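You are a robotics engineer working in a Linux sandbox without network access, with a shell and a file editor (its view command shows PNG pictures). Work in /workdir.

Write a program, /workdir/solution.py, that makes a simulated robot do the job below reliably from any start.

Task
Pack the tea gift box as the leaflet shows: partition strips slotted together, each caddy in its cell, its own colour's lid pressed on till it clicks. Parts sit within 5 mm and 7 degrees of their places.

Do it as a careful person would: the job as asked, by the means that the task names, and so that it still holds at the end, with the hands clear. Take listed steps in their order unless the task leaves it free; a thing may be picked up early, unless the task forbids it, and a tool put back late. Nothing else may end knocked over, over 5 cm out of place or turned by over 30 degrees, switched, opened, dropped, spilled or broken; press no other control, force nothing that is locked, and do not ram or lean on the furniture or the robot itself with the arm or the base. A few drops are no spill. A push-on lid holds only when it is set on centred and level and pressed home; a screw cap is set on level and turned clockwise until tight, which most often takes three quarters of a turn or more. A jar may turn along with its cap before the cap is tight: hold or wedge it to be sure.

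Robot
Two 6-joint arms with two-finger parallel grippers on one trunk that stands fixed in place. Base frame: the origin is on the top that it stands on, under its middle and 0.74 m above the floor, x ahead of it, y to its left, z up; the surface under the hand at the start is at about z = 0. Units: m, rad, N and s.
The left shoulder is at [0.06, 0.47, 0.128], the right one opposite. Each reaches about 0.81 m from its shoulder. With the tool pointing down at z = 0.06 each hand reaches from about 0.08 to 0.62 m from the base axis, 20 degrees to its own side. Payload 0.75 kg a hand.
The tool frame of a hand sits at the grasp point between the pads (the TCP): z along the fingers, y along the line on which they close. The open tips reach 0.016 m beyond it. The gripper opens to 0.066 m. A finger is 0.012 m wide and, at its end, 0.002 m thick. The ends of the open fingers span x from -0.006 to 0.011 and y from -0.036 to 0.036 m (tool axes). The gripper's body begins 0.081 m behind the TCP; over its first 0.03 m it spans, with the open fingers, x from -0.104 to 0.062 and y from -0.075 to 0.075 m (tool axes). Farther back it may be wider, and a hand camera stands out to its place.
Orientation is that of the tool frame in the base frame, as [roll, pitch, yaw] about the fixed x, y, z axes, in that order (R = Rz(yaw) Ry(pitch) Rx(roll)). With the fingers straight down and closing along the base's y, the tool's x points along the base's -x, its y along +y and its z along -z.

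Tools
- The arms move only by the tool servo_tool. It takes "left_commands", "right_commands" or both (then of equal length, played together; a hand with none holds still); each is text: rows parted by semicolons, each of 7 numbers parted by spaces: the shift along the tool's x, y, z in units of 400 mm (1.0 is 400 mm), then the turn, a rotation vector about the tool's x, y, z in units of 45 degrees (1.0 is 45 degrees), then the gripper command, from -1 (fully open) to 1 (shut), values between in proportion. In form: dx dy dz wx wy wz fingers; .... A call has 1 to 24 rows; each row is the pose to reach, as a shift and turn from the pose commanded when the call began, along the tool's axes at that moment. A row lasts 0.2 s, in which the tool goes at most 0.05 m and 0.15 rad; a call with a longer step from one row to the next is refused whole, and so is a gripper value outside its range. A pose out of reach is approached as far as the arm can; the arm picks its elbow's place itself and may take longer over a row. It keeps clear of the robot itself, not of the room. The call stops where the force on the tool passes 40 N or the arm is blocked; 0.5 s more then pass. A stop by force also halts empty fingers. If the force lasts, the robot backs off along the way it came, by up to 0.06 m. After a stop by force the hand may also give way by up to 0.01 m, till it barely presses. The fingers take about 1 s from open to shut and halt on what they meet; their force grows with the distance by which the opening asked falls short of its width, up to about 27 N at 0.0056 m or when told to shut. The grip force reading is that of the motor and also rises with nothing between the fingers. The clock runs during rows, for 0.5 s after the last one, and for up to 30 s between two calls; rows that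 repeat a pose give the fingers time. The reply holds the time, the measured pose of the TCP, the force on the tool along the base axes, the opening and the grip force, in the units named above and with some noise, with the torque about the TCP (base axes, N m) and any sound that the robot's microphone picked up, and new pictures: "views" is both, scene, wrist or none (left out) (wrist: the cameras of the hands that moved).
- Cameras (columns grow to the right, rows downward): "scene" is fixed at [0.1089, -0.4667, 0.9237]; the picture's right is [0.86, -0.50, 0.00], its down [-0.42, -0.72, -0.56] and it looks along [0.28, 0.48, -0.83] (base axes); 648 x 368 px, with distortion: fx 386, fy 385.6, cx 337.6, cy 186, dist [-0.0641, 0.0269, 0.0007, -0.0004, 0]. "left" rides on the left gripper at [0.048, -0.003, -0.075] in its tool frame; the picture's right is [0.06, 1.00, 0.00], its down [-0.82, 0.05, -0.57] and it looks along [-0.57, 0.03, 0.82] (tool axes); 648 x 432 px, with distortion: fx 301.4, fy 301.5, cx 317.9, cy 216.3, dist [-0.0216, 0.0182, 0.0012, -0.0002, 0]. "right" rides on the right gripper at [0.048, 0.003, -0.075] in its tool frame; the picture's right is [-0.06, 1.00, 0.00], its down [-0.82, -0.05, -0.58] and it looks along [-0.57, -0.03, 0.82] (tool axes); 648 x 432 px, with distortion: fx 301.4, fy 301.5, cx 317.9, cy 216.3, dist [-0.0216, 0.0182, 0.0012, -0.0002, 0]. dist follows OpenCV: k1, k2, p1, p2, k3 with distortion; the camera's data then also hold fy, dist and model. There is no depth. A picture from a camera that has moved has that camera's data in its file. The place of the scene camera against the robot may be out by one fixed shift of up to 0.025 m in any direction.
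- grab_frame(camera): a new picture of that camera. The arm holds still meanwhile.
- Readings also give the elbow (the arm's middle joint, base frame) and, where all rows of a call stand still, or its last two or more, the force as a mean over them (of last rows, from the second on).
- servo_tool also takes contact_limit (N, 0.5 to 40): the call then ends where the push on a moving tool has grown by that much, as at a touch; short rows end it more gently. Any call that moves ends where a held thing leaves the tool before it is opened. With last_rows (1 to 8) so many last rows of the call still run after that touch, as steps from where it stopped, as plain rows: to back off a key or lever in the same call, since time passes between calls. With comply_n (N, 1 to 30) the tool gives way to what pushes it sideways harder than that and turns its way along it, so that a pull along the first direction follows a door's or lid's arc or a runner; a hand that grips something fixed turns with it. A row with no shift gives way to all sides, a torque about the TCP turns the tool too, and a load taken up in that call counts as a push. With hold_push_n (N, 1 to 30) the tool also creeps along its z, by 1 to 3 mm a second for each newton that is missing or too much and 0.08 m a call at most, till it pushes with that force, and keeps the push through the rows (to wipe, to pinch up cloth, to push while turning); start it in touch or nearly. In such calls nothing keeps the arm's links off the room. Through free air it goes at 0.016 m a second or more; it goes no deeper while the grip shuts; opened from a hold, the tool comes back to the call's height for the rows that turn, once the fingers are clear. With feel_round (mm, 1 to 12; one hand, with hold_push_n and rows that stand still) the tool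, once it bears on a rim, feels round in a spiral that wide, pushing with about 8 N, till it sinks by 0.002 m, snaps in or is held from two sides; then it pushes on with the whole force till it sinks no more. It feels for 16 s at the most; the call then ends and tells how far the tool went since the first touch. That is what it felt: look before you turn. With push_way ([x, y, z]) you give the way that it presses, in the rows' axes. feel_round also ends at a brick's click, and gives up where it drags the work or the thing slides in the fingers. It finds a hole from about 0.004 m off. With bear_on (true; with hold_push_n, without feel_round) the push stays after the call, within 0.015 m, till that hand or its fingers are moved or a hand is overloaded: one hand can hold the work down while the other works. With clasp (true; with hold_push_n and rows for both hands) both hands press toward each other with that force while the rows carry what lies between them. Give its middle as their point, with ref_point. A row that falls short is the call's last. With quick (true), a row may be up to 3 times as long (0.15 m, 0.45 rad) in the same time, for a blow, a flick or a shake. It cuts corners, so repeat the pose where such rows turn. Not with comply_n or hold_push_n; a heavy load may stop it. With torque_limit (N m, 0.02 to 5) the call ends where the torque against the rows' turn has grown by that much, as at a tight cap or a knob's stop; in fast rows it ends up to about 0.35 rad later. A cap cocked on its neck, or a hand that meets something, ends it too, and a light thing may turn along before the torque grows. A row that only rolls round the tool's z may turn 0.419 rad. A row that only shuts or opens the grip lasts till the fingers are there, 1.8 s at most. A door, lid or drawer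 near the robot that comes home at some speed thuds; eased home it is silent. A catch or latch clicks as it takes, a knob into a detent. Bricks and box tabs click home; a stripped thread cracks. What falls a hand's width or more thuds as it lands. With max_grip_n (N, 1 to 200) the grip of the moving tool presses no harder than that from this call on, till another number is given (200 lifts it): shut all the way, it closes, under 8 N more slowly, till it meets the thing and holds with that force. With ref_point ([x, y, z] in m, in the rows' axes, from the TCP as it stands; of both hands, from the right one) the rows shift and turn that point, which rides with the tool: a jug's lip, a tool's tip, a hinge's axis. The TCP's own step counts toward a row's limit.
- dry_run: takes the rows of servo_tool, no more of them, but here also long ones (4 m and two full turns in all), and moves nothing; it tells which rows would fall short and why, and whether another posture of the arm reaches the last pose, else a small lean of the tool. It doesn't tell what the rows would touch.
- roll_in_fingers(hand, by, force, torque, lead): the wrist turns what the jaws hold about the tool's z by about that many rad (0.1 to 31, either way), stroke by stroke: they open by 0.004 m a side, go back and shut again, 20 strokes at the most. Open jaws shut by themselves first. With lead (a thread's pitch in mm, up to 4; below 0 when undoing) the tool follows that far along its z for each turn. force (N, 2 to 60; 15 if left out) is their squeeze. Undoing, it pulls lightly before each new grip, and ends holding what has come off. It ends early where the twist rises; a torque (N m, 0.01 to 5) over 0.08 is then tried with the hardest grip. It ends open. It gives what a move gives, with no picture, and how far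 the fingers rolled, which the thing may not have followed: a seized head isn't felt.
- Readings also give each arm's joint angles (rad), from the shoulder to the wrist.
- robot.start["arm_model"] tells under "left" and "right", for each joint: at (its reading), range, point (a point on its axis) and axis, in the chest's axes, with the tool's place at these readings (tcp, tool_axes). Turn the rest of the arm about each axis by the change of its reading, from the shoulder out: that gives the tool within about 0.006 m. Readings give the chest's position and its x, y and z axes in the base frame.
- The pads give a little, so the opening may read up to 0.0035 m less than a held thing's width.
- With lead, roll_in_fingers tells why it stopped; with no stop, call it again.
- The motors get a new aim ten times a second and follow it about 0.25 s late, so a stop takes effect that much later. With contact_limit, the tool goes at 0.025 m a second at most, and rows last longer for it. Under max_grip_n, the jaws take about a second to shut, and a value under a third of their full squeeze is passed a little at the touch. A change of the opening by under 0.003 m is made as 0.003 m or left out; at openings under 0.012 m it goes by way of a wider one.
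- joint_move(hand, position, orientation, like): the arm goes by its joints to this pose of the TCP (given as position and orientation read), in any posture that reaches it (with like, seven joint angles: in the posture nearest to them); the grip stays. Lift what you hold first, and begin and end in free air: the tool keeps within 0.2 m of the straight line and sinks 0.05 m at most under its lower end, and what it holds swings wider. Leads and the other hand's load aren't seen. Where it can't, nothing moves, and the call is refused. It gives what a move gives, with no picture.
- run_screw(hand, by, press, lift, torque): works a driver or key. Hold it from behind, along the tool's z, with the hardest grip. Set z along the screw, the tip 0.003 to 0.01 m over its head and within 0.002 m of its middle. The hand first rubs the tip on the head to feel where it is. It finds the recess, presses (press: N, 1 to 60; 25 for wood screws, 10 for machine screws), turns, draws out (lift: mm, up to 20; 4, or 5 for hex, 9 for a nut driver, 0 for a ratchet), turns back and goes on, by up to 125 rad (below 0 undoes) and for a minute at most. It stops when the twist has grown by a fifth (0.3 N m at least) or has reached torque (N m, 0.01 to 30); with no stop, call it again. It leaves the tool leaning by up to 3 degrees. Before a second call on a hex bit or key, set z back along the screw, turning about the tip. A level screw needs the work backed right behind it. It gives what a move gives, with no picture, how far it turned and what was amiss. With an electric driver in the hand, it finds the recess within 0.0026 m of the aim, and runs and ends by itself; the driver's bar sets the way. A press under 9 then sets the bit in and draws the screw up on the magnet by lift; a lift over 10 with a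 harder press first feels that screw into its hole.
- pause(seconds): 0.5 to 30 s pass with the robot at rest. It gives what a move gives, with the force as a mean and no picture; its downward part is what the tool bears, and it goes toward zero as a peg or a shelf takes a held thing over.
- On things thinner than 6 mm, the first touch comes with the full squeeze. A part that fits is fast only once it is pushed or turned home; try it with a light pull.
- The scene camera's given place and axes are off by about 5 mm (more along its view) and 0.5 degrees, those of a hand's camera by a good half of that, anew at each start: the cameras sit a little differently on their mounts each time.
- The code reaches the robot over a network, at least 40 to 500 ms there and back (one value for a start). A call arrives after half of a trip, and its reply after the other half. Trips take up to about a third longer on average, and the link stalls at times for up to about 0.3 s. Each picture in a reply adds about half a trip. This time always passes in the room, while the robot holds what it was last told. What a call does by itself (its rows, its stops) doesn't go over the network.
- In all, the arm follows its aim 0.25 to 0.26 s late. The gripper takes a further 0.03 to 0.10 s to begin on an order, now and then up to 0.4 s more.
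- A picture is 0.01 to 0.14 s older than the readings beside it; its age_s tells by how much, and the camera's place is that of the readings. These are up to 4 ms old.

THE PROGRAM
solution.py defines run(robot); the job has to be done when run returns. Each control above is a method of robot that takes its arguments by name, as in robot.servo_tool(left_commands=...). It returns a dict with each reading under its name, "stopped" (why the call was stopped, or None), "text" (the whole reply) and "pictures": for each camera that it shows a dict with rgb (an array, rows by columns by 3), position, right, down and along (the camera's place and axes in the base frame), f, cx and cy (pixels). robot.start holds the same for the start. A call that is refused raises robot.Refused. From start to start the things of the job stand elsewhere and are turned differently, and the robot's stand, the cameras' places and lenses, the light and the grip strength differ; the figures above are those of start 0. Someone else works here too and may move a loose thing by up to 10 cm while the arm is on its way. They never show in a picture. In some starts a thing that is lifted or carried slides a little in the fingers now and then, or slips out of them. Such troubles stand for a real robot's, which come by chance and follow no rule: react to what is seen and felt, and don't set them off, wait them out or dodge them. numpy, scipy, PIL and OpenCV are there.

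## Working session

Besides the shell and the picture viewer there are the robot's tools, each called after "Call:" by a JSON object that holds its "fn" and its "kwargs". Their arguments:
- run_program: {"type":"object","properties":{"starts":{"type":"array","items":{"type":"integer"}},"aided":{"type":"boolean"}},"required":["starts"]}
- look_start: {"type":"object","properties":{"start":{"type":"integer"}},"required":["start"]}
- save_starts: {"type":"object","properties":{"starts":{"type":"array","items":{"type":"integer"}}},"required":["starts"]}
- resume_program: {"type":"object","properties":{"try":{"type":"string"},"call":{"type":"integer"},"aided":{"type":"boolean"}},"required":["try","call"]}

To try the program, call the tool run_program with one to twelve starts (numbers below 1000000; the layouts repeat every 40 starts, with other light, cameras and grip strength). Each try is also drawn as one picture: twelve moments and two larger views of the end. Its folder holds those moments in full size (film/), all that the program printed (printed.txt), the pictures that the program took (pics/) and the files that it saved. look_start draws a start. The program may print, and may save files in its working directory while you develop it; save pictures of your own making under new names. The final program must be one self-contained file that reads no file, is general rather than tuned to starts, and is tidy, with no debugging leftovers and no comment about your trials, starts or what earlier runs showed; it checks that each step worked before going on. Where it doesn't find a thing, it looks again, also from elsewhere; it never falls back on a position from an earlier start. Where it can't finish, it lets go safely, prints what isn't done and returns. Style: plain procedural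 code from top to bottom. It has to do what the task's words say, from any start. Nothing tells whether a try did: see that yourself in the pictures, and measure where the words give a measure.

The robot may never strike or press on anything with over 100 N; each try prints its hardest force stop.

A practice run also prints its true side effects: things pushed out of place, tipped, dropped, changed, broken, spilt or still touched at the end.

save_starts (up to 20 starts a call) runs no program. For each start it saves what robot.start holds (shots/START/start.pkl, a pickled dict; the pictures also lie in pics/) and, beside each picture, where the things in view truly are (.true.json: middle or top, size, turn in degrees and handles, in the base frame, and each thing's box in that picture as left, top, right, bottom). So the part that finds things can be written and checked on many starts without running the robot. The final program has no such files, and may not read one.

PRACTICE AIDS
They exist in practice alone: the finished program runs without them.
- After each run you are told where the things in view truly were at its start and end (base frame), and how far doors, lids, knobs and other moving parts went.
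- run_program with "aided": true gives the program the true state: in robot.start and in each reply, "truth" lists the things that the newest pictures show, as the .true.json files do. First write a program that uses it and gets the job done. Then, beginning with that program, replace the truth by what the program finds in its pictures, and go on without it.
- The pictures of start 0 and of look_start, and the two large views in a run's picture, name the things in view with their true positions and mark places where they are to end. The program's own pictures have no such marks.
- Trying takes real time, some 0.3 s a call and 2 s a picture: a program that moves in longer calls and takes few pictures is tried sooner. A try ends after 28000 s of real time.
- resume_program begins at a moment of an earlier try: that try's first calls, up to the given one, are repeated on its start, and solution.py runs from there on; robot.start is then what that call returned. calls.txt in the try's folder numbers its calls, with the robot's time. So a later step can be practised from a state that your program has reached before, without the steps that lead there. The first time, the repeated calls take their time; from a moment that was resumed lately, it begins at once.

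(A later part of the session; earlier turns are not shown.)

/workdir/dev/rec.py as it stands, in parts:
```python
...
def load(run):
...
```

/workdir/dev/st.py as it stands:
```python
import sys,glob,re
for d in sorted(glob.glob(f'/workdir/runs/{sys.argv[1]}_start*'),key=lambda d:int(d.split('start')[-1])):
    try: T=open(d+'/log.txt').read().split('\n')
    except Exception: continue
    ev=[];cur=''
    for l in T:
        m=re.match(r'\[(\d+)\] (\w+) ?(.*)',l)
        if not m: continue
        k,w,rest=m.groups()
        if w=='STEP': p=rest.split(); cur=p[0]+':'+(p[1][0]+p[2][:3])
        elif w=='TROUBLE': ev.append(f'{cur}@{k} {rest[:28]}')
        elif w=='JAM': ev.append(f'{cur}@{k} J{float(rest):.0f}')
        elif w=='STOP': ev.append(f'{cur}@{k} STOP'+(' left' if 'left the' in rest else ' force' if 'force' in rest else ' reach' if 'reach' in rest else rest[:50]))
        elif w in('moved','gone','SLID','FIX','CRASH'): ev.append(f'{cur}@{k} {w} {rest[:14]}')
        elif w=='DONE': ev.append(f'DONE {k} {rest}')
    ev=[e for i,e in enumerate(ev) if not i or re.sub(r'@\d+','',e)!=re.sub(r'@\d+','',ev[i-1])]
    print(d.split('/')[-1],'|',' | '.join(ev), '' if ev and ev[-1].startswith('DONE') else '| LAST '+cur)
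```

Call:
{"fn": "run_program", "kwargs": {"starts": [17,27,28,29,30,31,32,33,35,36,37,38], "aided": true}}

```text
start 17: the program ran to its end; ended at 1227 s after 749 calls; force stops 0; side effects: none; picture: runs/027_start17/film.png
truly, at the start (base frame, m): long partition strip middle [0.497, 0.0, 0.031], turned -90.0 degrees; short partition strip middle [0.234, 0.0, 0.031], turned -90.0 degrees; short partition strip middle [0.272, 0.0, 0.031], turned -90.0 degrees; short partition strip middle [0.31, 0.0, 0.031], turned -90.0 degrees; tea caddy middle [0.343, 0.282, 0.043], turned 8.0 degrees; tea caddy middle [0.292, 0.17, 0.043], turned -90.0 degrees; tea caddy middle [0.378, 0.355, 0.043], turned 111.0 degrees; tea caddy middle [0.451, 0.207, 0.043], turned 43.0 degrees; tea caddy middle [0.454, 0.347, 0.043], turned -52.0 degrees; tea caddy middle [0.372, 0.17, 0.043], turned -78.0 degrees; tea caddy middle [0.245, 0.331, 0.043], turned -91.0 degrees; tea caddy middle [0.232, 0.244, 0.043], turned 124.0 degrees; red caddy lid middle [0.372, -0.17, 0.016], turned -90.0 degrees; orange caddy lid middle [0.308, -0.232, 0.016], turned 11.0 degrees; yellow caddy lid middle [0.287, -0.391, 0.013], turned 50.0 degrees; green caddy lid middle [0.469, -0.331, 0.016], turned -62.0 degrees
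truly, at the end (base frame, m): long partition strip middle [0.402, -0.006, 0.035], turned -91.0 degrees; short partition strip middle [0.401, -0.059, 0.035], turned 179.0 degrees; short partition strip middle [0.402, 0.048, 0.035], turned 0.0 degrees; short partition strip middle [0.401, -0.005, 0.035], turned 179.0 degrees; tea caddy middle [0.429, 0.075, 0.047], turned 38.0 degrees; tea caddy middle [0.431, 0.022, 0.047], turned -90.0 degrees; tea caddy middle [0.427, -0.033, 0.047], turned 94.0 degrees; tea caddy middle [0.426, -0.087, 0.047], turned 74.0 degrees; tea caddy middle [0.374, 0.074, 0.047], turned -83.0 degrees; tea caddy middle [0.374, 0.021, 0.047], turned -93.0 degrees; tea caddy middle [0.376, -0.034, 0.047], turned -151.0 degrees; tea caddy middle [0.374, -0.085, 0.047], turned 108.0 degrees; red caddy lid middle [0.429, 0.075, 0.079], turned -30.0 degrees; orange caddy lid middle [0.431, 0.022, 0.078], turned -5.0 degrees; yellow caddy lid middle [0.427, -0.033, 0.078], turned -160.0 degrees; green caddy lid middle [0.426, -0.087, 0.078], turned -2.0 degrees
card long strip: it does not go in

start 27: the program ran to its end; ended at 1085 s after 648 calls; force stops 0; side effects: none; picture: runs/027_start27/film.png
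truly, at the start (base frame, m): long partition strip middle [0.447, 0.0, 0.031], turned -90.0 degrees; short partition strip middle [0.184, 0.0, 0.031], turned -90.0 degrees; short partition strip middle [0.222, 0.0, 0.031], turned -90.0 degrees; short partition strip middle [0.26, 0.0, 0.031], turned -90.0 degrees; tea caddy middle [0.322, 0.246, 0.043], turned -102.0 degrees; tea caddy middle [0.235, 0.135, 0.043], turned 20.0 degrees; tea caddy middle [0.325, 0.399, 0.039], turned -76.0 degrees; tea caddy middle [0.437, 0.157, 0.043], turned -67.0 degrees; tea caddy middle [0.458, 0.268, 0.043], turned 106.0 degrees; tea caddy middle [0.322, 0.17, 0.043], turned -78.0 degrees; tea caddy middle [0.22, 0.266, 0.043], turned 110.0 degrees; tea caddy middle [0.108, 0.271, 0.035], turned -39.0 degrees; red caddy lid middle [0.314, -0.161, 0.016], turned -85.0 degrees; orange caddy lid middle [0.161, -0.22, 0.014], turned -148.0 degrees; yellow caddy lid middle [0.085, -0.092, 0.008], turned -73.0 degrees; green caddy lid middle [0.415, -0.242, 0.016], turned -86.0 degrees
truly, at the end (base frame, m): long partition strip middle [0.35, 0.0, 0.035], turned -90.0 degrees; short partition strip middle [0.35, -0.054, 0.035], turned -179.0 degrees; short partition strip middle [0.349, 0.053, 0.035], turned 0.0 degrees; short partition strip middle [0.35, -0.001, 0.035], turned -179.0 degrees; tea caddy middle [0.377, 0.081, 0.047], turned -116.0 degrees; tea caddy middle [0.377, 0.026, 0.047], turned 35.0 degrees; tea caddy middle [0.377, -0.027, 0.047], turned 133.0 degrees; tea caddy middle [0.377, -0.081, 0.047], turned -82.0 degrees; tea caddy middle [0.323, 0.079, 0.047], turned 91.0 degrees; tea caddy middle [0.323, 0.025, 0.047], turned -77.0 degrees; tea caddy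 middle [0.323, -0.029, 0.047], turned 126.0 degrees; tea caddy middle [0.325, -0.081, 0.047], turned 129.0 degrees; red caddy lid middle [0.377, 0.081, 0.078], turned -99.0 degrees; orange caddy lid middle [0.377, 0.026, 0.078], turned 120.0 degrees; yellow caddy lid middle [0.377, -0.027, 0.078], turned -104.0 degrees; green caddy lid middle [0.377, -0.081, 0.078], turned -56.0 degrees
red lid: row 3 steps farther than a row can; nothing moved
black caddy: it slipped out of the fingers

start 28: the program ran to its end; ended at 1065 s after 676 calls; force stops 0; side effects: none; picture: runs/027_start28/film.png
truly, at the start (base frame, m): long partition strip middle [0.497, 0.05, 0.031], turned -90.0 degrees; short partition strip middle [0.234, 0.05, 0.031], turned -90.0 degrees; short partition strip middle [0.272, 0.05, 0.031], turned -90.0 degrees; short partition strip middle [0.31, 0.05, 0.031], turned -90.0 degrees; tea caddy middle [0.434, 0.45, 0.039], turned -101.0 degrees; tea caddy middle [0.149, 0.211, 0.035], turned 34.0 degrees; tea caddy middle [0.344, 0.451, 0.039], turned -19.0 degrees; tea caddy middle [0.494, 0.201, 0.043], turned 87.0 degrees; tea caddy middle [0.509, 0.363, 0.043], turned 19.0 degrees; tea caddy middle [0.343, 0.228, 0.043], turned -170.0 degrees; tea caddy middle [0.148, 0.298, 0.023], turned -90.0 degrees; tea caddy middle [0.292, 0.296, 0.043], turned -90.0 degrees; red caddy lid middle [0.372, -0.12, 0.016], turned -90.0 degrees; orange caddy lid middle [0.298, -0.228, 0.016], turned -18.0 degrees; yellow caddy lid middle [0.253, -0.344, 0.013], turned 63.0 degrees; green caddy lid middle [0.524, -0.262, 0.016], turned -170.0 degrees
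truly, at the end (base frame, m): long partition strip middle [0.398, 0.05, 0.035], turned -90.0 degrees; short partition strip middle [0.398, -0.004, 0.035], turned 179.0 degrees; short partition strip middle [0.398, 0.103, 0.035], turned 0.0 degrees; short partition strip middle [0.398, 0.05, 0.035], turned -2.0 degrees; tea caddy middle [0.425, 0.13, 0.047], turned 34.0 degrees; tea caddy middle [0.425, 0.075, 0.047], turned -11.0 degrees; tea caddy middle [0.424, 0.021, 0.047], turned -171.0 degrees; tea caddy middle [0.426, -0.03, 0.047], turned 72.0 degrees; tea caddy middle [0.373, 0.128, 0.047], turned -12.0 degrees; tea caddy middle [0.372, 0.077, 0.047], turned -81.0 degrees; tea caddy middle [0.372, 0.022, 0.047], turned -55.0 degrees; tea caddy middle [0.372, -0.031, 0.047], turned -120.0 degrees; red caddy lid middle [0.425, 0.13, 0.078], turned -103.0 degrees; orange caddy lid middle [0.425, 0.075, 0.078], turned -63.0 degrees; yellow caddy lid middle [0.424, 0.021, 0.078], turned -160.0 degrees; green caddy lid middle [0.426, -0.03, 0.078], turned -155.0 degrees
orange lid: it does not sit right

start 29: the program ran to its end; ended at 1293 s after 715 calls; force stops 0; side effects: none; picture: runs/027_start29/film.png
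truly, at the start (base frame, m): long partition strip middle [0.497, -0.05, 0.031], turned -90.0 degrees; short partition strip middle [0.234, -0.05, 0.031], turned -90.0 degrees; short partition strip middle [0.272, -0.05, 0.031], turned -90.0 degrees; short partition strip middle [0.31, -0.05, 0.031], turned -90.0 degrees; tea caddy middle [0.441, 0.23, 0.043], turned -167.0 degrees; tea caddy middle [0.226, 0.089, 0.043], turned -139.0 degrees; tea caddy middle [0.437, 0.31, 0.043], turned 3.0 degrees; tea caddy middle [0.492, 0.113, 0.043], turned 167.0 degrees; tea caddy middle [0.525, 0.249, 0.043], turned 46.0 degrees; tea caddy middle [0.372, 0.12, 0.043], turned -78.0 degrees; tea caddy middle [0.176, 0.214, 0.035], turned 45.0 degrees; tea caddy middle [0.288, 0.373, 0.035], turned -141.0 degrees; red caddy lid middle [0.372, -0.22, 0.016], turned -90.0 degrees; orange caddy lid middle [0.225, -0.35, 0.016], turned -155.0 degrees; yellow caddy lid middle [0.213, -0.252, 0.015], turned 44.0 degrees; green caddy lid middle [0.4, -0.304, 0.016], turned -12.0 degrees
truly, at the end (base frame, m): long partition strip middle [0.4, -0.05, 0.035], turned -90.0 degrees; short partition strip middle [0.4, -0.104, 0.035], turned 179.0 degrees; short partition strip middle [0.4, 0.004, 0.035], turned 0.0 degrees; short partition strip middle [0.4, -0.05, 0.035], turned 180.0 degrees; tea caddy middle [0.425, 0.029, 0.047], turned -167.0 degrees; tea caddy middle [0.429, -0.025, 0.047], turned 176.0 degrees; tea caddy middle [0.427, -0.077, 0.047], turned -58.0 degrees; tea caddy middle [0.426, -0.131, 0.047], turned -134.0 degrees; tea caddy middle [0.372, 0.029, 0.047], turned 90.0 degrees; tea caddy middle [0.373, -0.024, 0.047], turned -78.0 degrees; tea caddy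 middle [0.372, -0.076, 0.047], turned 16.0 degrees; tea caddy middle [0.375, -0.13, 0.047], turned 160.0 degrees; red caddy lid middle [0.425, 0.029, 0.078], turned -105.0 degrees; orange caddy lid middle [0.429, -0.025, 0.078], turned -126.0 degrees; yellow caddy lid middle [0.427, -0.077, 0.078], turned -48.0 degrees; green caddy lid middle [0.426, -0.131, 0.078], turned 33.0 degrees
blue lid: it does not sit right
black lid: it does not sit right

start 30: the program ran to its end; ended at 1321 s after 686 calls; force stops 0; side effects: none; picture: runs/027_start30/film.png
truly, at the start (base frame, m): long partition strip middle [0.497, -0.05, 0.031], turned -90.0 degrees; short partition strip middle [0.234, -0.05, 0.031], turned -90.0 degrees; short partition strip middle [0.272, -0.05, 0.031], turned -90.0 degrees; short partition strip middle [0.31, -0.05, 0.031], turned -90.0 degrees; tea caddy middle [0.372, 0.196, 0.043], turned -102.0 degrees; tea caddy middle [0.3, 0.085, 0.043], turned -58.0 degrees; tea caddy middle [0.385, 0.315, 0.043], turned 149.0 degrees; tea caddy middle [0.452, 0.12, 0.043], turned -102.0 degrees; tea caddy middle [0.476, 0.301, 0.043], turned 135.0 degrees; tea caddy middle [0.372, 0.12, 0.043], turned -78.0 degrees; tea caddy middle [0.239, 0.356, 0.035], turned -156.0 degrees; tea caddy middle [0.265, 0.215, 0.043], turned -130.0 degrees; red caddy lid middle [0.388, -0.221, 0.016], turned 29.0 degrees; orange caddy lid middle [0.301, -0.168, 0.016], turned -99.0 degrees; yellow caddy lid middle [0.199, -0.365, 0.013], turned -15.0 degrees; green caddy lid middle [0.452, -0.296, 0.016], turned -90.0 degrees
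truly, at the end (base frame, m): long partition strip middle [0.399, -0.051, 0.035], turned -90.0 degrees; short partition strip middle [0.399, -0.105, 0.035], turned -179.0 degrees; short partition strip middle [0.399, 0.003, 0.035], turned -1.0 degrees; short partition strip middle [0.399, -0.052, 0.035], turned -179.0 degrees; tea caddy middle [0.427, 0.028, 0.047], turned -88.0 degrees; tea caddy middle [0.426, -0.024, 0.047], turned -72.0 degrees; tea caddy middle [0.426, -0.078, 0.047], turned 74.0 degrees; tea caddy middle [0.424, -0.129, 0.047], turned -146.0 degrees; tea caddy middle [0.373, 0.03, 0.047], turned 144.0 degrees; tea caddy middle [0.374, -0.027, 0.047], turned -123.0 degrees; tea caddy middle [0.372, -0.079, 0.047], turned 129.0 degrees; tea caddy middle [0.372, -0.132, 0.047], turned -174.0 degrees; red caddy lid middle [0.427, 0.028, 0.078], turned 15.0 degrees; orange caddy lid middle [0.426, -0.024, 0.078], turned -113.0 degrees; yellow caddy lid middle [0.426, -0.078, 0.078], turned -165.0 degrees; green caddy lid middle [0.424, -0.129, 0.079], turned 16.0 degrees
white caddy: it is not where it was

start 31: the program ran to its end; ended at 1230 s after 663 calls; force stops 0; side effects: none; picture: runs/027_start31/film.png
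truly, at the start (base frame, m): long partition strip middle [0.497, -0.05, 0.031], turned -90.0 degrees; short partition strip middle [0.234, -0.05, 0.031], turned -90.0 degrees; short partition strip middle [0.272, -0.05, 0.031], turned -90.0 degrees; short partition strip middle [0.31, -0.05, 0.031], turned -90.0 degrees; tea caddy middle [0.521, 0.215, 0.043], turned 34.0 degrees; tea caddy middle [0.225, 0.111, 0.043], turned 101.0 degrees; tea caddy middle [0.417, 0.28, 0.043], turned 170.0 degrees; tea caddy middle [0.452, 0.12, 0.043], turned -102.0 degrees; tea caddy middle [0.452, 0.196, 0.043], turned -90.0 degrees; tea caddy middle [0.372, 0.12, 0.043], turned -78.0 degrees; tea caddy middle [0.289, 0.311, 0.043], turned -11.0 degrees; tea caddy middle [0.177, 0.281, 0.023], turned 94.0 degrees; red caddy lid middle [0.372, -0.22, 0.016], turned -90.0 degrees; orange caddy lid middle [0.082, -0.133, 0.008], turned 109.0 degrees; yellow caddy lid middle [0.262, -0.29, 0.016], turned -159.0 degrees; green caddy lid middle [0.405, -0.416, 0.016], turned 121.0 degrees
truly, at the end (base frame, m): long partition strip middle [0.402, -0.05, 0.035], turned -90.0 degrees; short partition strip middle [0.401, -0.104, 0.035], turned 179.0 degrees; short partition strip middle [0.401, 0.004, 0.035], turned 0.0 degrees; short partition strip middle [0.401, -0.05, 0.035], turned 179.0 degrees; tea caddy middle [0.43, 0.032, 0.047], turned -11.0 degrees; tea caddy middle [0.43, -0.023, 0.047], turned 71.0 degrees; tea caddy middle [0.428, -0.076, 0.047], turned 111.0 degrees; tea caddy middle [0.426, -0.131, 0.047], turned -27.0 degrees; tea caddy middle [0.374, 0.031, 0.047], turned -30.0 degrees; tea caddy middle [0.376, -0.023, 0.047], turned -93.0 degrees; tea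 caddy middle [0.373, -0.078, 0.047], turned -71.0 degrees; tea caddy middle [0.375, -0.131, 0.047], turned -8.0 degrees; red caddy lid middle [0.43, 0.032, 0.079], turned -90.0 degrees; orange caddy lid middle [0.43, -0.023, 0.078], turned 93.0 degrees; yellow caddy lid middle [0.428, -0.076, 0.078], turned -129.0 degrees; green caddy lid middle [0.426, -0.131, 0.078], turned -105.0 degrees

start 32: the program ran to its end; ended at 1078 s after 665 calls; force stops 0; side effects: none; picture: runs/027_start32/film.png
truly, at the start (base frame, m): long partition strip middle [0.497, -0.05, 0.031], turned -90.0 degrees; short partition strip middle [0.234, -0.05, 0.031], turned -90.0 degrees; short partition strip middle [0.272, -0.05, 0.031], turned -90.0 degrees; short partition strip middle [0.31, -0.05, 0.031], turned -90.0 degrees; tea caddy middle [0.458, 0.295, 0.043], turned 103.0 degrees; tea caddy middle [0.277, 0.085, 0.043], turned 161.0 degrees; tea caddy middle [0.375, 0.321, 0.043], turned 122.0 degrees; tea caddy middle [0.478, 0.126, 0.043], turned -14.0 degrees; tea caddy middle [0.486, 0.208, 0.043], turned -56.0 degrees; tea caddy middle [0.372, 0.12, 0.043], turned -78.0 degrees; tea caddy middle [0.228, 0.208, 0.043], turned 57.0 degrees; red caddy lid middle [0.372, -0.22, 0.016], turned -90.0 degrees; orange caddy lid middle [0.248, -0.295, 0.016], turned 49.0 degrees; yellow caddy lid middle [0.224, -0.386, 0.016], turned 14.0 degrees; green caddy lid middle [0.507, -0.348, 0.016], turned -126.0 degrees; white caddy lid middle [0.255, -0.198, 0.016], turned 104.0 degrees
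truly, at the end (base frame, m): long partition strip middle [0.399, -0.05, 0.035], turned -90.0 degrees; short partition strip middle [0.399, -0.104, 0.035], turned 180.0 degrees; short partition strip middle [0.399, 0.004, 0.035], turned 0.0 degrees; short partition strip middle [0.399, -0.051, 0.035], turned -179.0 degrees; tea caddy middle [0.427, 0.03, 0.047], turned 89.0 degrees; tea caddy middle [0.424, -0.023, 0.047], turned 145.0 degrees; tea caddy middle [0.424, -0.079, 0.047], turned 62.0 degrees; tea caddy middle [0.426, -0.131, 0.047], turned 107.0 degrees; tea caddy middle [0.373, 0.031, 0.047], turned -41.0 degrees; tea caddy middle [0.373, -0.023, 0.047], turned -90.0 degrees; tea caddy middle [0.371, -0.076, 0.047], turned 27.0 degrees; tea caddy middle [0.372, -0.132, 0.047], turned -101.0 degrees; red caddy lid middle [0.427, 0.03, 0.078], turned -90.0 degrees; orange caddy lid middle [0.424, -0.023, 0.078], turned 36.0 degrees; yellow caddy lid middle [0.424, -0.079, 0.079], turned 96.0 degrees; green caddy lid middle [0.426, -0.131, 0.078], turned -156.0 degrees
green caddy: it is not where it was

start 33: the program ran to its end; ended at 1264 s after 704 calls; force stops 0; side effects: none; picture: runs/027_start33/film.png
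truly, at the start (base frame, m): long partition strip middle [0.497, -0.05, 0.031], turned -90.0 degrees; short partition strip middle [0.234, -0.05, 0.031], turned -90.0 degrees; short partition strip middle [0.272, -0.05, 0.031], turned -90.0 degrees; short partition strip middle [0.31, -0.05, 0.031], turned -90.0 degrees; tea caddy middle [0.372, 0.196, 0.043], turned -102.0 degrees; tea caddy middle [0.178, 0.157, 0.035], turned -60.0 degrees; tea caddy middle [0.376, 0.294, 0.043], turned -137.0 degrees; tea caddy middle [0.477, 0.104, 0.043], turned 162.0 degrees; tea caddy middle [0.472, 0.275, 0.043], turned 154.0 degrees; tea caddy middle [0.372, 0.12, 0.043], turned -78.0 degrees; tea caddy middle [0.114, 0.241, 0.035], turned -96.0 degrees; tea caddy middle [0.29, 0.321, 0.043], turned -130.0 degrees; red caddy lid middle [0.377, -0.211, 0.016], turned -112.0 degrees; orange caddy lid middle [0.208, -0.387, 0.014], turned -23.0 degrees; green caddy lid middle [0.346, -0.293, 0.016], turned 24.0 degrees; white caddy lid middle [0.265, -0.163, 0.016], turned 168.0 degrees
truly, at the end (base frame, m): long partition strip middle [0.402, -0.049, 0.035], turned -90.0 degrees; short partition strip middle [0.402, -0.103, 0.035], turned -180.0 degrees; short partition strip middle [0.402, 0.004, 0.035], turned 0.0 degrees; short partition strip middle [0.402, -0.05, 0.035], turned 180.0 degrees; tea caddy middle [0.431, 0.031, 0.047], turned -88.0 degrees; tea caddy middle [0.428, -0.024, 0.047], turned 2.0 degrees; tea caddy middle [0.428, -0.076, 0.047], turned 178.0 degrees; tea caddy middle [0.426, -0.129, 0.047], turned -138.0 degrees; tea caddy middle [0.376, 0.032, 0.047], turned -175.0 degrees; tea caddy middle [0.375, -0.022, 0.047], turned -125.0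 degrees; tea caddy middle [0.376, -0.075, 0.047], turned -111.0 degrees; tea caddy middle [0.375, -0.129, 0.047], turned 170.0 degrees; red caddy lid middle [0.431, 0.031, 0.079], turned -111.0 degrees; orange caddy lid middle [0.428, -0.024, 0.079], turned -158.0 degrees; yellow caddy lid middle [0.428, -0.076, 0.078], turned 86.0 degrees; green caddy lid middle [0.426, -0.129, 0.078], turned 115.0 degrees
orange caddy: it slipped out of the fingers

start 35: the program ran to its end; ended at 1422 s after 699 calls; force stops 0; side effects: none; picture: runs/027_start35/film.png
truly, at the start (base frame, m): long partition strip middle [0.497, -0.05, 0.031], turned -90.0 degrees; short partition strip middle [0.234, -0.05, 0.031], turned -90.0 degrees; short partition strip middle [0.272, -0.05, 0.031], turned -90.0 degrees; short partition strip middle [0.31, -0.05, 0.031], turned -90.0 degrees; tea caddy middle [0.372, 0.196, 0.043], turned -102.0 degrees; tea caddy middle [0.226, 0.091, 0.043], turned -150.0 degrees; tea caddy middle [0.423, 0.322, 0.043], turned -76.0 degrees; tea caddy middle [0.479, 0.127, 0.043], turned 53.0 degrees; tea caddy middle [0.526, 0.253, 0.043], turned -171.0 degrees; tea caddy middle [0.372, 0.12, 0.043], turned -78.0 degrees; tea caddy middle [0.171, 0.195, 0.023], turned 89.0 degrees; tea caddy middle [0.224, 0.279, 0.043], turned -134.0 degrees; red caddy lid middle [0.339, -0.217, 0.016], turned -61.0 degrees; orange caddy lid middle [0.262, -0.433, 0.016], turned -19.0 degrees; yellow caddy lid middle [0.245, -0.334, 0.016], turned -92.0 degrees; green caddy lid middle [0.464, -0.409, 0.016], turned -5.0 degrees
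truly, at the end (base frame, m): long partition strip middle [0.4, -0.05, 0.035], turned -90.0 degrees; short partition strip middle [0.4, -0.103, 0.035], turned -180.0 degrees; short partition strip middle [0.399, 0.004, 0.035], turned 0.0 degrees; short partition strip middle [0.4, -0.05, 0.035], turned -180.0 degrees; tea caddy middle [0.428, 0.031, 0.047], turned -102.0 degrees; tea caddy middle [0.425, -0.022, 0.047], turned 165.0 degrees; tea caddy middle [0.427, -0.077, 0.047], turned -153.0 degrees; tea caddy middle [0.427, -0.131, 0.047], turned 114.0 degrees; tea caddy middle [0.371, 0.03, 0.047], turned 175.0 degrees; tea caddy middle [0.373, -0.023, 0.047], turned -137.0 degrees; tea caddy middle [0.372, -0.076, 0.047], turned -112.0 degrees; tea caddy middle [0.374, -0.13, 0.047], turned 166.0 degrees; red caddy lid middle [0.428, 0.031, 0.078], turned -75.0 degrees; orange caddy lid middle [0.425, -0.022, 0.078], turned 160.0 degrees; yellow caddy lid middle [0.427, -0.076, 0.079], turned -48.0 degrees; green caddy lid middle [0.427, -0.131, 0.078], turned 115.0 degrees
yellow caddy: it is not where it was

start 36: the program ran to its end; ended at 1172 s after 672 calls; force stops 0; side effects: none; picture: runs/027_start36/film.png
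truly, at the start (base frame, m): long partition strip middle [0.497, -0.05, 0.031], turned -90.0 degrees; short partition strip middle [0.234, -0.05, 0.031], turned -90.0 degrees; short partition strip middle [0.272, -0.05, 0.031], turned -90.0 degrees; short partition strip middle [0.31, -0.05, 0.031], turned -90.0 degrees; tea caddy middle [0.325, 0.351, 0.039], turned -11.0 degrees; tea caddy middle [0.248, 0.139, 0.043], turned 60.0 degrees; tea caddy middle [0.418, 0.195, 0.043], turned -128.0 degrees; tea caddy middle [0.452, 0.12, 0.043], turned -102.0 degrees; tea caddy middle [0.339, 0.193, 0.043], turned -173.0 degrees; tea caddy middle [0.358, 0.11, 0.043], turned -102.0 degrees; tea caddy middle [0.235, 0.325, 0.043], turned -165.0 degrees; tea caddy middle [0.249, 0.24, 0.043], turned 85.0 degrees; red caddy lid middle [0.374, -0.205, 0.016], turned -166.0 degrees; yellow caddy lid middle [0.282, -0.436, 0.015], turned 12.0 degrees; green caddy lid middle [0.53, -0.312, 0.015], turned -105.0 degrees; white caddy lid middle [0.115, -0.286, 0.008], turned 111.0 degrees
truly, at the end (base frame, m): long partition strip middle [0.398, -0.051, 0.035], turned -90.0 degrees; short partition strip middle [0.398, -0.105, 0.035], turned -180.0 degrees; short partition strip middle [0.398, 0.003, 0.035], turned 1.0 degrees; short partition strip middle [0.398, -0.051, 0.035], turned 180.0 degrees; tea caddy middle [0.427, 0.028, 0.047], turned -145.0 degrees; tea caddy middle [0.426, -0.022, 0.047], turned 75.0 degrees; tea caddy middle [0.424, -0.079, 0.047], turned -158.0 degrees; tea caddy middle [0.427, -0.131, 0.047], turned -100.0 degrees; tea caddy middle [0.373, 0.031, 0.047], turned -159.0 degrees; tea caddy middle [0.371, -0.026, 0.047], turned -117.0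 degrees; tea caddy middle [0.372, -0.079, 0.047], turned 135.0 degrees; tea caddy middle [0.37, -0.13, 0.047], turned 40.0 degrees; red caddy lid middle [0.427, 0.028, 0.079], turned -165.0 degrees; orange caddy lid middle [0.427, -0.022, 0.079], turned 56.0 degrees; yellow caddy lid middle [0.424, -0.079, 0.078], turned 157.0 degrees; green caddy lid middle [0.427, -0.131, 0.078], turned -120.0 degrees
green lid: it does not sit right

start 37: the program ran to its end; ended at 1283 s after 733 calls; force stops 0; side effects: none; picture: runs/027_start37/film.png
truly, at the start (base frame, m): long partition strip middle [0.497, -0.05, 0.031], turned -90.0 degrees; short partition strip middle [0.234, -0.05, 0.031], turned -90.0 degrees; short partition strip middle [0.272, -0.05, 0.031], turned -90.0 degrees; short partition strip middle [0.31, -0.05, 0.031], turned -90.0 degrees; tea caddy middle [0.394, 0.188, 0.043], turned 93.0 degrees; tea caddy middle [0.222, 0.102, 0.043], turned -46.0 degrees; tea caddy middle [0.458, 0.271, 0.043], turned -119.0 degrees; tea caddy middle [0.452, 0.12, 0.043], turned -102.0 degrees; tea caddy middle [0.576, 0.221, 0.023], turned -91.0 degrees; tea caddy middle [0.372, 0.12, 0.043], turned -78.0 degrees; tea caddy middle [0.277, 0.374, 0.023], turned -6.0 degrees; tea caddy middle [0.139, 0.198, 0.035], turned 84.0 degrees; red caddy lid middle [0.372, -0.22, 0.016], turned -90.0 degrees; orange caddy lid middle [0.099, -0.226, 0.008], turned 156.0 degrees; yellow caddy lid middle [0.206, -0.371, 0.013], turned -101.0 degrees; green caddy lid middle [0.496, -0.288, 0.016], turned 22.0 degrees
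truly, at the end (base frame, m): long partition strip middle [0.399, -0.051, 0.035], turned -90.0 degrees; short partition strip middle [0.398, -0.106, 0.035], turned 180.0 degrees; short partition strip middle [0.398, 0.003, 0.035], turned 1.0 degrees; short partition strip middle [0.398, -0.051, 0.035], turned -179.0 degrees; tea caddy middle [0.424, 0.029, 0.047], turned 92.0 degrees; tea caddy middle [0.426, -0.024, 0.047], turned -76.0 degrees; tea caddy middle [0.426, -0.077, 0.047], turned 136.0 degrees; tea caddy middle [0.424, -0.131, 0.047], turned -21.0 degrees; tea caddy middle [0.371, 0.033, 0.047], turned -127.0 degrees; tea caddy middle [0.372, -0.025, 0.047], turned -63.0 degrees; tea caddy middle [0.371, -0.077, 0.047], turned -172.0 degrees; tea caddy middle [0.371, -0.132, 0.047], turned 70.0 degrees; red caddy lid middle [0.424, 0.029, 0.078], turned -45.0 degrees; orange caddy lid middle [0.426, -0.024, 0.078], turned 111.0 degrees; yellow caddy lid middle [0.426, -0.077, 0.078], turned 35.0 degrees; green caddy lid middle [0.424, -0.131, 0.079], turned 112.0 degrees
green caddy: it is not where it was
yellow lid: it does not sit right

start 38: the program ran to its end; ended at 1300 s after 663 calls; force stops 0; side effects: none; picture: runs/027_start38/film.png
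truly, at the start (base frame, m): long partition strip middle [0.497, -0.05, 0.031], turned -90.0 degrees; short partition strip middle [0.234, -0.05, 0.031], turned -90.0 degrees; short partition strip middle [0.272, -0.05, 0.031], turned -90.0 degrees; short partition strip middle [0.31, -0.05, 0.031], turned -90.0 degrees; tea caddy middle [0.45, 0.283, 0.043], turned 72.0 degrees; tea caddy middle [0.228, 0.091, 0.043], turned -17.0 degrees; tea caddy middle [0.375, 0.373, 0.023], turned 177.0 degrees; tea caddy middle [0.452, 0.12, 0.043], turned -102.0 degrees; tea caddy middle [0.52, 0.21, 0.043], turned -119.0 degrees; tea caddy middle [0.363, 0.151, 0.043], turned 93.0 degrees; tea caddy middle [0.22, 0.215, 0.043], turned 16.0 degrees; tea caddy middle [0.289, 0.281, 0.043], turned 172.0 degrees; red caddy lid middle [0.372, -0.22, 0.016], turned -90.0 degrees; orange caddy lid middle [0.199, -0.363, 0.013], turned -59.0 degrees; yellow caddy lid middle [0.286, -0.33, 0.016], turned 28.0 degrees; green caddy lid middle [0.524, -0.338, 0.016], turned -82.0 degrees
truly, at the end (base frame, m): long partition strip middle [0.4, -0.048, 0.035], turned -91.0 degrees; short partition strip middle [0.399, -0.102, 0.035], turned 179.0 degrees; short partition strip middle [0.4, 0.006, 0.035], turned -1.0 degrees; short partition strip middle [0.399, -0.048, 0.035], turned 179.0 degrees; tea caddy middle [0.428, 0.032, 0.047], turned 56.0 degrees; tea caddy middle [0.428, -0.022, 0.047], turned -48.0 degrees; tea caddy middle [0.428, -0.076, 0.047], turned -178.0 degrees; tea caddy middle [0.426, -0.129, 0.047], turned -132.0 degrees; tea caddy middle [0.374, 0.033, 0.047], turned -14.0 degrees; tea caddy middle [0.375, -0.022, 0.047], turned 17.0 degrees; tea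 caddy middle [0.372, -0.074, 0.047], turned -29.0 degrees; tea caddy middle [0.372, -0.127, 0.047], turned 127.0 degrees; red caddy lid middle [0.428, 0.033, 0.079], turned -45.0 degrees; orange caddy lid middle [0.428, -0.022, 0.078], turned 166.0 degrees; yellow caddy lid middle [0.428, -0.077, 0.079], turned 12.0 degrees; green caddy lid middle [0.426, -0.129, 0.078], turned -98.0 degrees
blue caddy: it is not where it was
black lid: it does not sit right
black lid: something has been moved
```

```bash
cd /workdir/dev; python st.py 027; cat lg.py; python lg.py 027_start17 30 110 box | cut -c1-170
```

```text
027_start17 | 0:lstr@52 J22 | 0:lstr@93 it does not go in | DONE 747 t 1.22e+03 cpu 52.8 
027_start27 | 8:lred@249 row 3 steps farther than a r | 15:cbla@448 STOP left | 15:cbla@448 it slipped out of the finger | DONE 645 t 1.08e+03 cpu 63.3 
027_start28 | 9:lora@313 it does not sit right | DONE 674 t 1.06e+03 cpu 52.8 
027_start29 | 6:cyel@169 moved caddy white 0. | 17:lblu@611 it does not sit right | 19:lbla@692 it does not sit right | DONE 713 t 1.29e+03 cpu 60.3 
027_start30 | 12:cwhi@398 it is not where it was | DONE 684 t 1.32e+03 cpu 65.4 
027_start31 | DONE 661 t 1.22e+03 cpu 62.1 
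027_start32 | 7:cgre@239 it is not where it was | 9:lora@295 J9 | DONE 663 t 1.07e+03 cpu 68.9 
027_start33 | 3:sstr@124 J18 | 5:cora@178 STOP left | 5:cora@178 it slipped out of the finger | DONE 702 t 1.26e+03 cpu 63.3 
027_start35 | 3:sstr@119 J20 | 6:cyel@201 it is not where it was | DONE 697 t 1.42e+03 cpu 67.5 
027_start36 | 11:lgre@395 it does not sit right | DONE 670 t 1.17e+03 cpu 60.7 
027_start37 | 7:cgre@240 it is not where it was | 10:lyel@398 it does not sit right | DONE 731 t 1.28e+03 cpu 80.8 
027_start38 | 13:cblu@429 it is not where it was | 19:lbla@660 it does not sit right | 19:lbla@661 something has been moved | DONE 661 t 1.29e+03 cpu 66.2 
import sys,re,glob
d=glob.glob(f'/workdir/runs/{sys.argv[1]}')[0]
for l in open(d+'/log.txt'):
    m=re.match(r'\[(\d+)\] (\w+)',l)
    if m and int(sys.argv[2])<=int(m.group(1))<=int(sys.argv[3]) and m.group(2) not in ('GRIP','box')+tuple(sys.argv[4:]): print(re.sub(' +',' ',l.rstrip())[:170])
[32] calibrated right 13
[32] leaflet 0.7 redorayelgrewhiblupurbla 0.0193
[32] long strip 0.714 [ 0.1 -0. -0.2 -0. -0.2 -0. ]
[32] short strip 0.722 [-0.1 0. -0. -0. 0. 0.1]
[32] short strip 0.71 [-0.1 0.1 -0.2 -0. -0.2 0.1]
[32] short strip 0.755 [-0.1 0.3 -0.1 -0. -0.1 -0.1]
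[32] found [('cred', 1.05), ('corange', 1.05), ('cyellow', 1.11), ('cgreen', 0.92), ('cwhite', 0.97), ('cblue', 0.85), ('cpurple', 0.98), ('cblack', 0.82), ('lred', 0.93)
[32] STEP 0 long strip card t 84.9 cpu 20.7
[32] plan long strip card left (97,28,58 h-90 l25 r0) (-0,28,62 h-90 l25 r0)
[33] sight True [-0.2 0.1 -0. ] 0 0 0.723 [ 0.5 -0. 0. 0. 0. 0. ]
[34] sight True [-0.4 0.1 0. ] 0 0 0.745 [0. 0. 0. 0. 0. 0.]
[38] hover 3 [-0.2 0.2 1. 0.2 -0.2 -0.1] [-0.2 0.9 0.2 0.1 0.2 0.2]
[40] down [-0.2 -0.9 -0.5 -0. -0.1 -0.1] 4 [-0.6 -1.1 -0.7]
[41] width 0.0029 29.4
[44] put True [-0.6 0. 0.2 -0. -0. 0. ]
[49] hover 4 [-0. -0.6 0.1 -0.2 -0.1 0. ] [-0.3 -2. 2.9 -0.5 -0.2 -0.1]
[52] down [ -1.5 1.6 -21.8 0.8 0.4 -0.3] 14.7 [-2.6 -0.7 -2.6]
[52] JAM 21.8
[54] put True [-0.6 -0.1 0.2 -0. -0. 0. ]
[58] hover 3 [-0.3 0.4 0.2 0.2 -0.1 -0.1] [-1.3 -1.5 2.9 -0.3 0.1 0. ]
[61] down [ -2.5 1.5 -21.9 0.9 0.3 -0.2] 12.5 [-2.3 -1. -1.5]
[61] JAM 21.9
[63] put True [-0.7 -0. 0.1 -0. -0. -0. ]
[66] hover 2 [-0.1 -0.1 0.6 -0.1 -0.3 -0.1] [ 1.2 -2. 2.2 -0.2 -0.2 0.1]
[69] down [ -2.3 2. -21.8 1. 0.4 -0.2] 14.4 [-1.7 -0.5 -2.8]
[69] JAM 21.8
[71] put True [-0.8 0.1 -0. -0. 0. -0. ]
[75] hover 3 [ 0.5 0.5 0.3 0.2 -0.1 -0. ] [-0.4 -0.6 1.2 -0.1 -0.1 -0.1]
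[77] down [ -1.3 1.6 -21.7 0.8 0.4 -0.2] 12.4 [-1.8 0.9 -3.4]
[77] JAM 21.7
[79] put True [-0.7 0. 0.1 -0. -0. -0. ]
[81] hover 1 [ 0.2 -0.1 0.2 -0. 0.1 0.1] [-0.1 0.7 -1.6 0.1 0.2 0.1]
[83] down [ -2.2 0.3 -22. 1. 0.2 -0.4] 14.5 [-1.5 0.4 -4.4]
[83] JAM 22
[85] put True [-0.9 0.1 0.1 -0. 0. -0. ]
[90] hover 4 [-0.4 0.3 -0.8 -0.1 0. -0. ] [-1. -1.1 0.7 -0. 0.2 0. ]
[92] down [ -1.6 3. -22.3 0.7 0.3 -0.1] 12.6 [-2. 0.9 -2.8]
[92] JAM 22.3
[93] TROUBLE it does not go in
[104] hover 7 [ 3.8 5.2 -1.4 -0.1 0.1 0.4] [-2.7 -2.7 -8.9 0.5 0.8 -0.2]
[105] down [ 1.4 4.9 -13.9 0.7 -0.1 0.2] 12.5 [-1.7 -1.3 -9. ]
```

```bash
cd /workdir/dev; python lg.py 027_start17 100 190 box | cut -c1-150 | head -50; python - <<'E'
import rec,numpy as np
L=rec.load('/workdir/runs/027_start17')
for k in list(range(32,125)):
    r=L[k][2]
    T=[t for t in (r.get('truth') or []) if 'long' in t['name']]
    if T and r.get('pictures'): print(k,L[k][0],{a:b for a,b in T[0].items() if a in('centre','yaw','tilt','size')},np.round(r['left_position'],4))
E
```

```text
[104] hover 7 [ 3.8 5.2 -1.4 -0.1 0.1 0.4] [-2.7 -2.7 -8.9 0.5 0.8 -0.2]
[105] down [ 1.4 4.9 -13.9 0.7 -0.1 0.2] 12.5 [-1.7 -1.3 -9. ]
[113] plan long strip card right (96,-33,58 h90 l25 r-0) (1,-32,62 h90 l25 r0)
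[115] sight True [-0. 0.1 0. ] 0 0 0.661 [ 0.5 -0. 0. 0. 0. 0. ]
[116] sight True [ 0. 0. -0.] 0 0 0.692 [0. 0. 0. 0. 0. 0.]
[118] hover 1 [ 0.3 -0. 0.5 -0.1 -0.2 0. ] [-0.7 0.7 1.2 0.1 0. 0.2]
[120] down [-0.1 1. 2.6 0. 0.1 -0. ] 3.2 [-0.2 1.2 1.3]
[121] width 0.0029 29
[124] put True [-0.3 0.2 -0.2 0. -0. -0.1]
[126] hover 1 [ 0. -0.5 -0.2 0.1 0.2 -0.1] [ 1.4 -0.8 -0.3 -0. 0.1 -0.3]
[129] down [-0.9 -0. -0.1 -0.1 -0.1 0.1] 4.7 [ 0.2 -0.4 -0.2]
[132] sight True [-0.7 -0.1 -0.3] 0 0 0.691 [0.5 0. 0. 0. 0. 0. ]
[132] STEP 1 short strip card t 250 cpu 23.7
[132] plan short strip card right (-90,-22,58 h90 l15 r0) (-21,-4,62 h0 l15 r-0)
[133] sight True [-0.4 0.3 -0.2] 0 0 0.605 [-1. -0. 0. 0. 0. 0.]
[134] sight True [-0.2 0.2 -0.2] 0 0 0.661 [0. 0. 0. 0. 0. 0.]
[141] hover 6 [-0.1 -0.6 -1.5 -0.2 0.1 -0.2] [-0.2 0.1 -0.3 -0.1 0. -0.1]
[143] down [-0.2 0.5 -0.1 0.3 -0.2 0.3] 4.5 [-0.1 1.2 0.4]
[144] width 0.0029 29.3
[147] put True [-0.8 0. -0.1 0. 0. -0.1]
[151] hover 3 [-0.2 0.5 1.3 0.3 0.1 0.1] [ 0.5 -1.3 0.6 0.4 -0.1 -0. ]
[156] down [-0. 0.3 -0. 0.1 0. 0.2] 7.5 [ 0.2 0.5 -1.8]
[159] sight True [-1.5 0.4 -0.2] 0 0 0.494 [ 0. -0.5 0. 0. 0. 0. ]
[159] STEP 2 short strip card t 291 cpu 24.4
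[159] plan short strip card left (-128,20,57 h-90 l0 r0) (-19,49,62 h0 l0 r-0)
[161] sight True [-0. -0. 0.1] 0 0 0.593 [0. 0. 0. 0. 0. 0.]
[162] sight True [ 0.3 -0.3 0.8] 0 0 0.666 [0.5 0. 0. 0. 0. 0. ]
[165] hover 2 [-0. -0.1 -0.3 0.1 0.1 -0.2] [ 0.4 0.8 -0.3 0.3 -0. 0.1]
[167] down [-0.1 -0.7 0.1 -0.1 0.1 -0.2] 4 [ 0.1 -0.8 -1. ]
[168] width 0.0029 29.6
[171] put True [-1.1 0.3 0.1 -0. 0.1 -0.1]
[176] hover 4 [0.3 0.3 1.2 0. 0.2 0.1] [ 0.1 -0. -0.3 0. 0.2 0.1]
[181] down [ 0.3 0.6 0.7 0.4 -0. -0.1] -0.8 [ 0. 1. -0.9]
[184] sight True [-1.4 -0.3 0.2] 0 0 0.448 [ 0. -1. 0. 0. 0. 0.]
[184] STEP 3 short strip card t 333 cpu 25.1
[184] plan short strip card right (-166,-19,57 h90 l-0 r-0) (-18,-59,62 h0 l0 r-0)
[186] sight True [0.3 0.2 0.3] 0 0 0.62 [0. 0. 0. 0. 0. 0.]
[187] sight True [ 0.4 -0. 0.3] 0 0 0.659 [0. 0. 0. 0. 0. 0.]
33 servo_tool {'centre': [0.497, 0.0, 0.031], 'size': [0.218, 0.004, 0.046], 'yaw': -90.0, 'tilt': 0} [0.4952 0.0592 0.1353]
34 servo_tool {'centre': [0.497, 0.0, 0.031], 'size': [0.218, 0.004, 0.046], 'yaw': -90.0, 'tilt': 0} [0.4959 0.0251 0.0793]
44 servo_tool {'centre': [0.399, 0.002, 0.074], 'size': [0.218, 0.004, 0.046], 'yaw': -90.0, 'tilt': 6} [0.3971 0.0251 0.1011]
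54 servo_tool {'centre': [0.4, 0.004, 0.069], 'size': [0.218, 0.004, 0.046], 'yaw': -90.0, 'tilt': 9} [0.3983 0.0254 0.0976]
63 servo_tool {'centre': [0.4, 0.004, 0.07], 'size': [0.218, 0.004, 0.046], 'yaw': -90.0, 'tilt': 9} [0.3977 0.0256 0.0989]
71 servo_tool {'centre': [0.401, 0.004, 0.071], 'size': [0.218, 0.004, 0.046], 'yaw': -90.0, 'tilt': 9} [0.3992 0.0259 0.0991]
79 servo_tool {'centre': [0.4, 0.003, 0.071], 'size': [0.218, 0.004, 0.046], 'yaw': -90.0, 'tilt': 9} [0.3985 0.0244 0.0997]
85 servo_tool {'centre': [0.399, 0.004, 0.07], 'size': [0.218, 0.004, 0.046], 'yaw': -90.0, 'tilt': 10} [0.3975 0.0258 0.099 ]
96 servo_tool {'centre': [0.499, 0.003, 0.05], 'size': [0.218, 0.004, 0.046], 'yaw': -90.0, 'tilt': 9} [0.497  0.025  0.0784]
110 servo_tool {'centre': [0.497, -0.006, 0.031], 'size': [0.218, 0.004, 0.046], 'yaw': -90.0, 'tilt': 0} [0.3622 0.0359 0.1476]
111 servo_tool {'centre': [0.497, -0.006, 0.031], 'size': [0.218, 0.004, 0.046], 'yaw': -90.0, 'tilt': 0} [0.3831 0.1296 0.1657]
112 servo_tool {'centre': [0.497, -0.006, 0.031], 'size': [0.218, 0.004, 0.046], 'yaw': -90.0, 'tilt': 0} [0.3352 0.0477 0.185 ]
113 servo_tool {'centre': [0.497, -0.006, 0.031], 'size': [0.218, 0.004, 0.046], 'yaw': -90.0, 'tilt': 0} [0.215  0.0238 0.1674]
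115 servo_tool {'centre': [0.497, -0.006, 0.031], 'size': [0.218, 0.004, 0.046], 'yaw': -90.0, 'tilt': 0} [0.2441 0.3305 0.2155]
116 servo_tool {'centre': [0.497, -0.006, 0.031], 'size': [0.218, 0.004, 0.046], 'yaw': -90.0, 'tilt': 0} [0.2439 0.3307 0.2154]
124 servo_tool {'centre': [0.398, -0.005, 0.082], 'size': [0.218, 0.004, 0.046], 'yaw': -89.0, 'tilt': 1} [0.243  0.3314 0.215 ]
```

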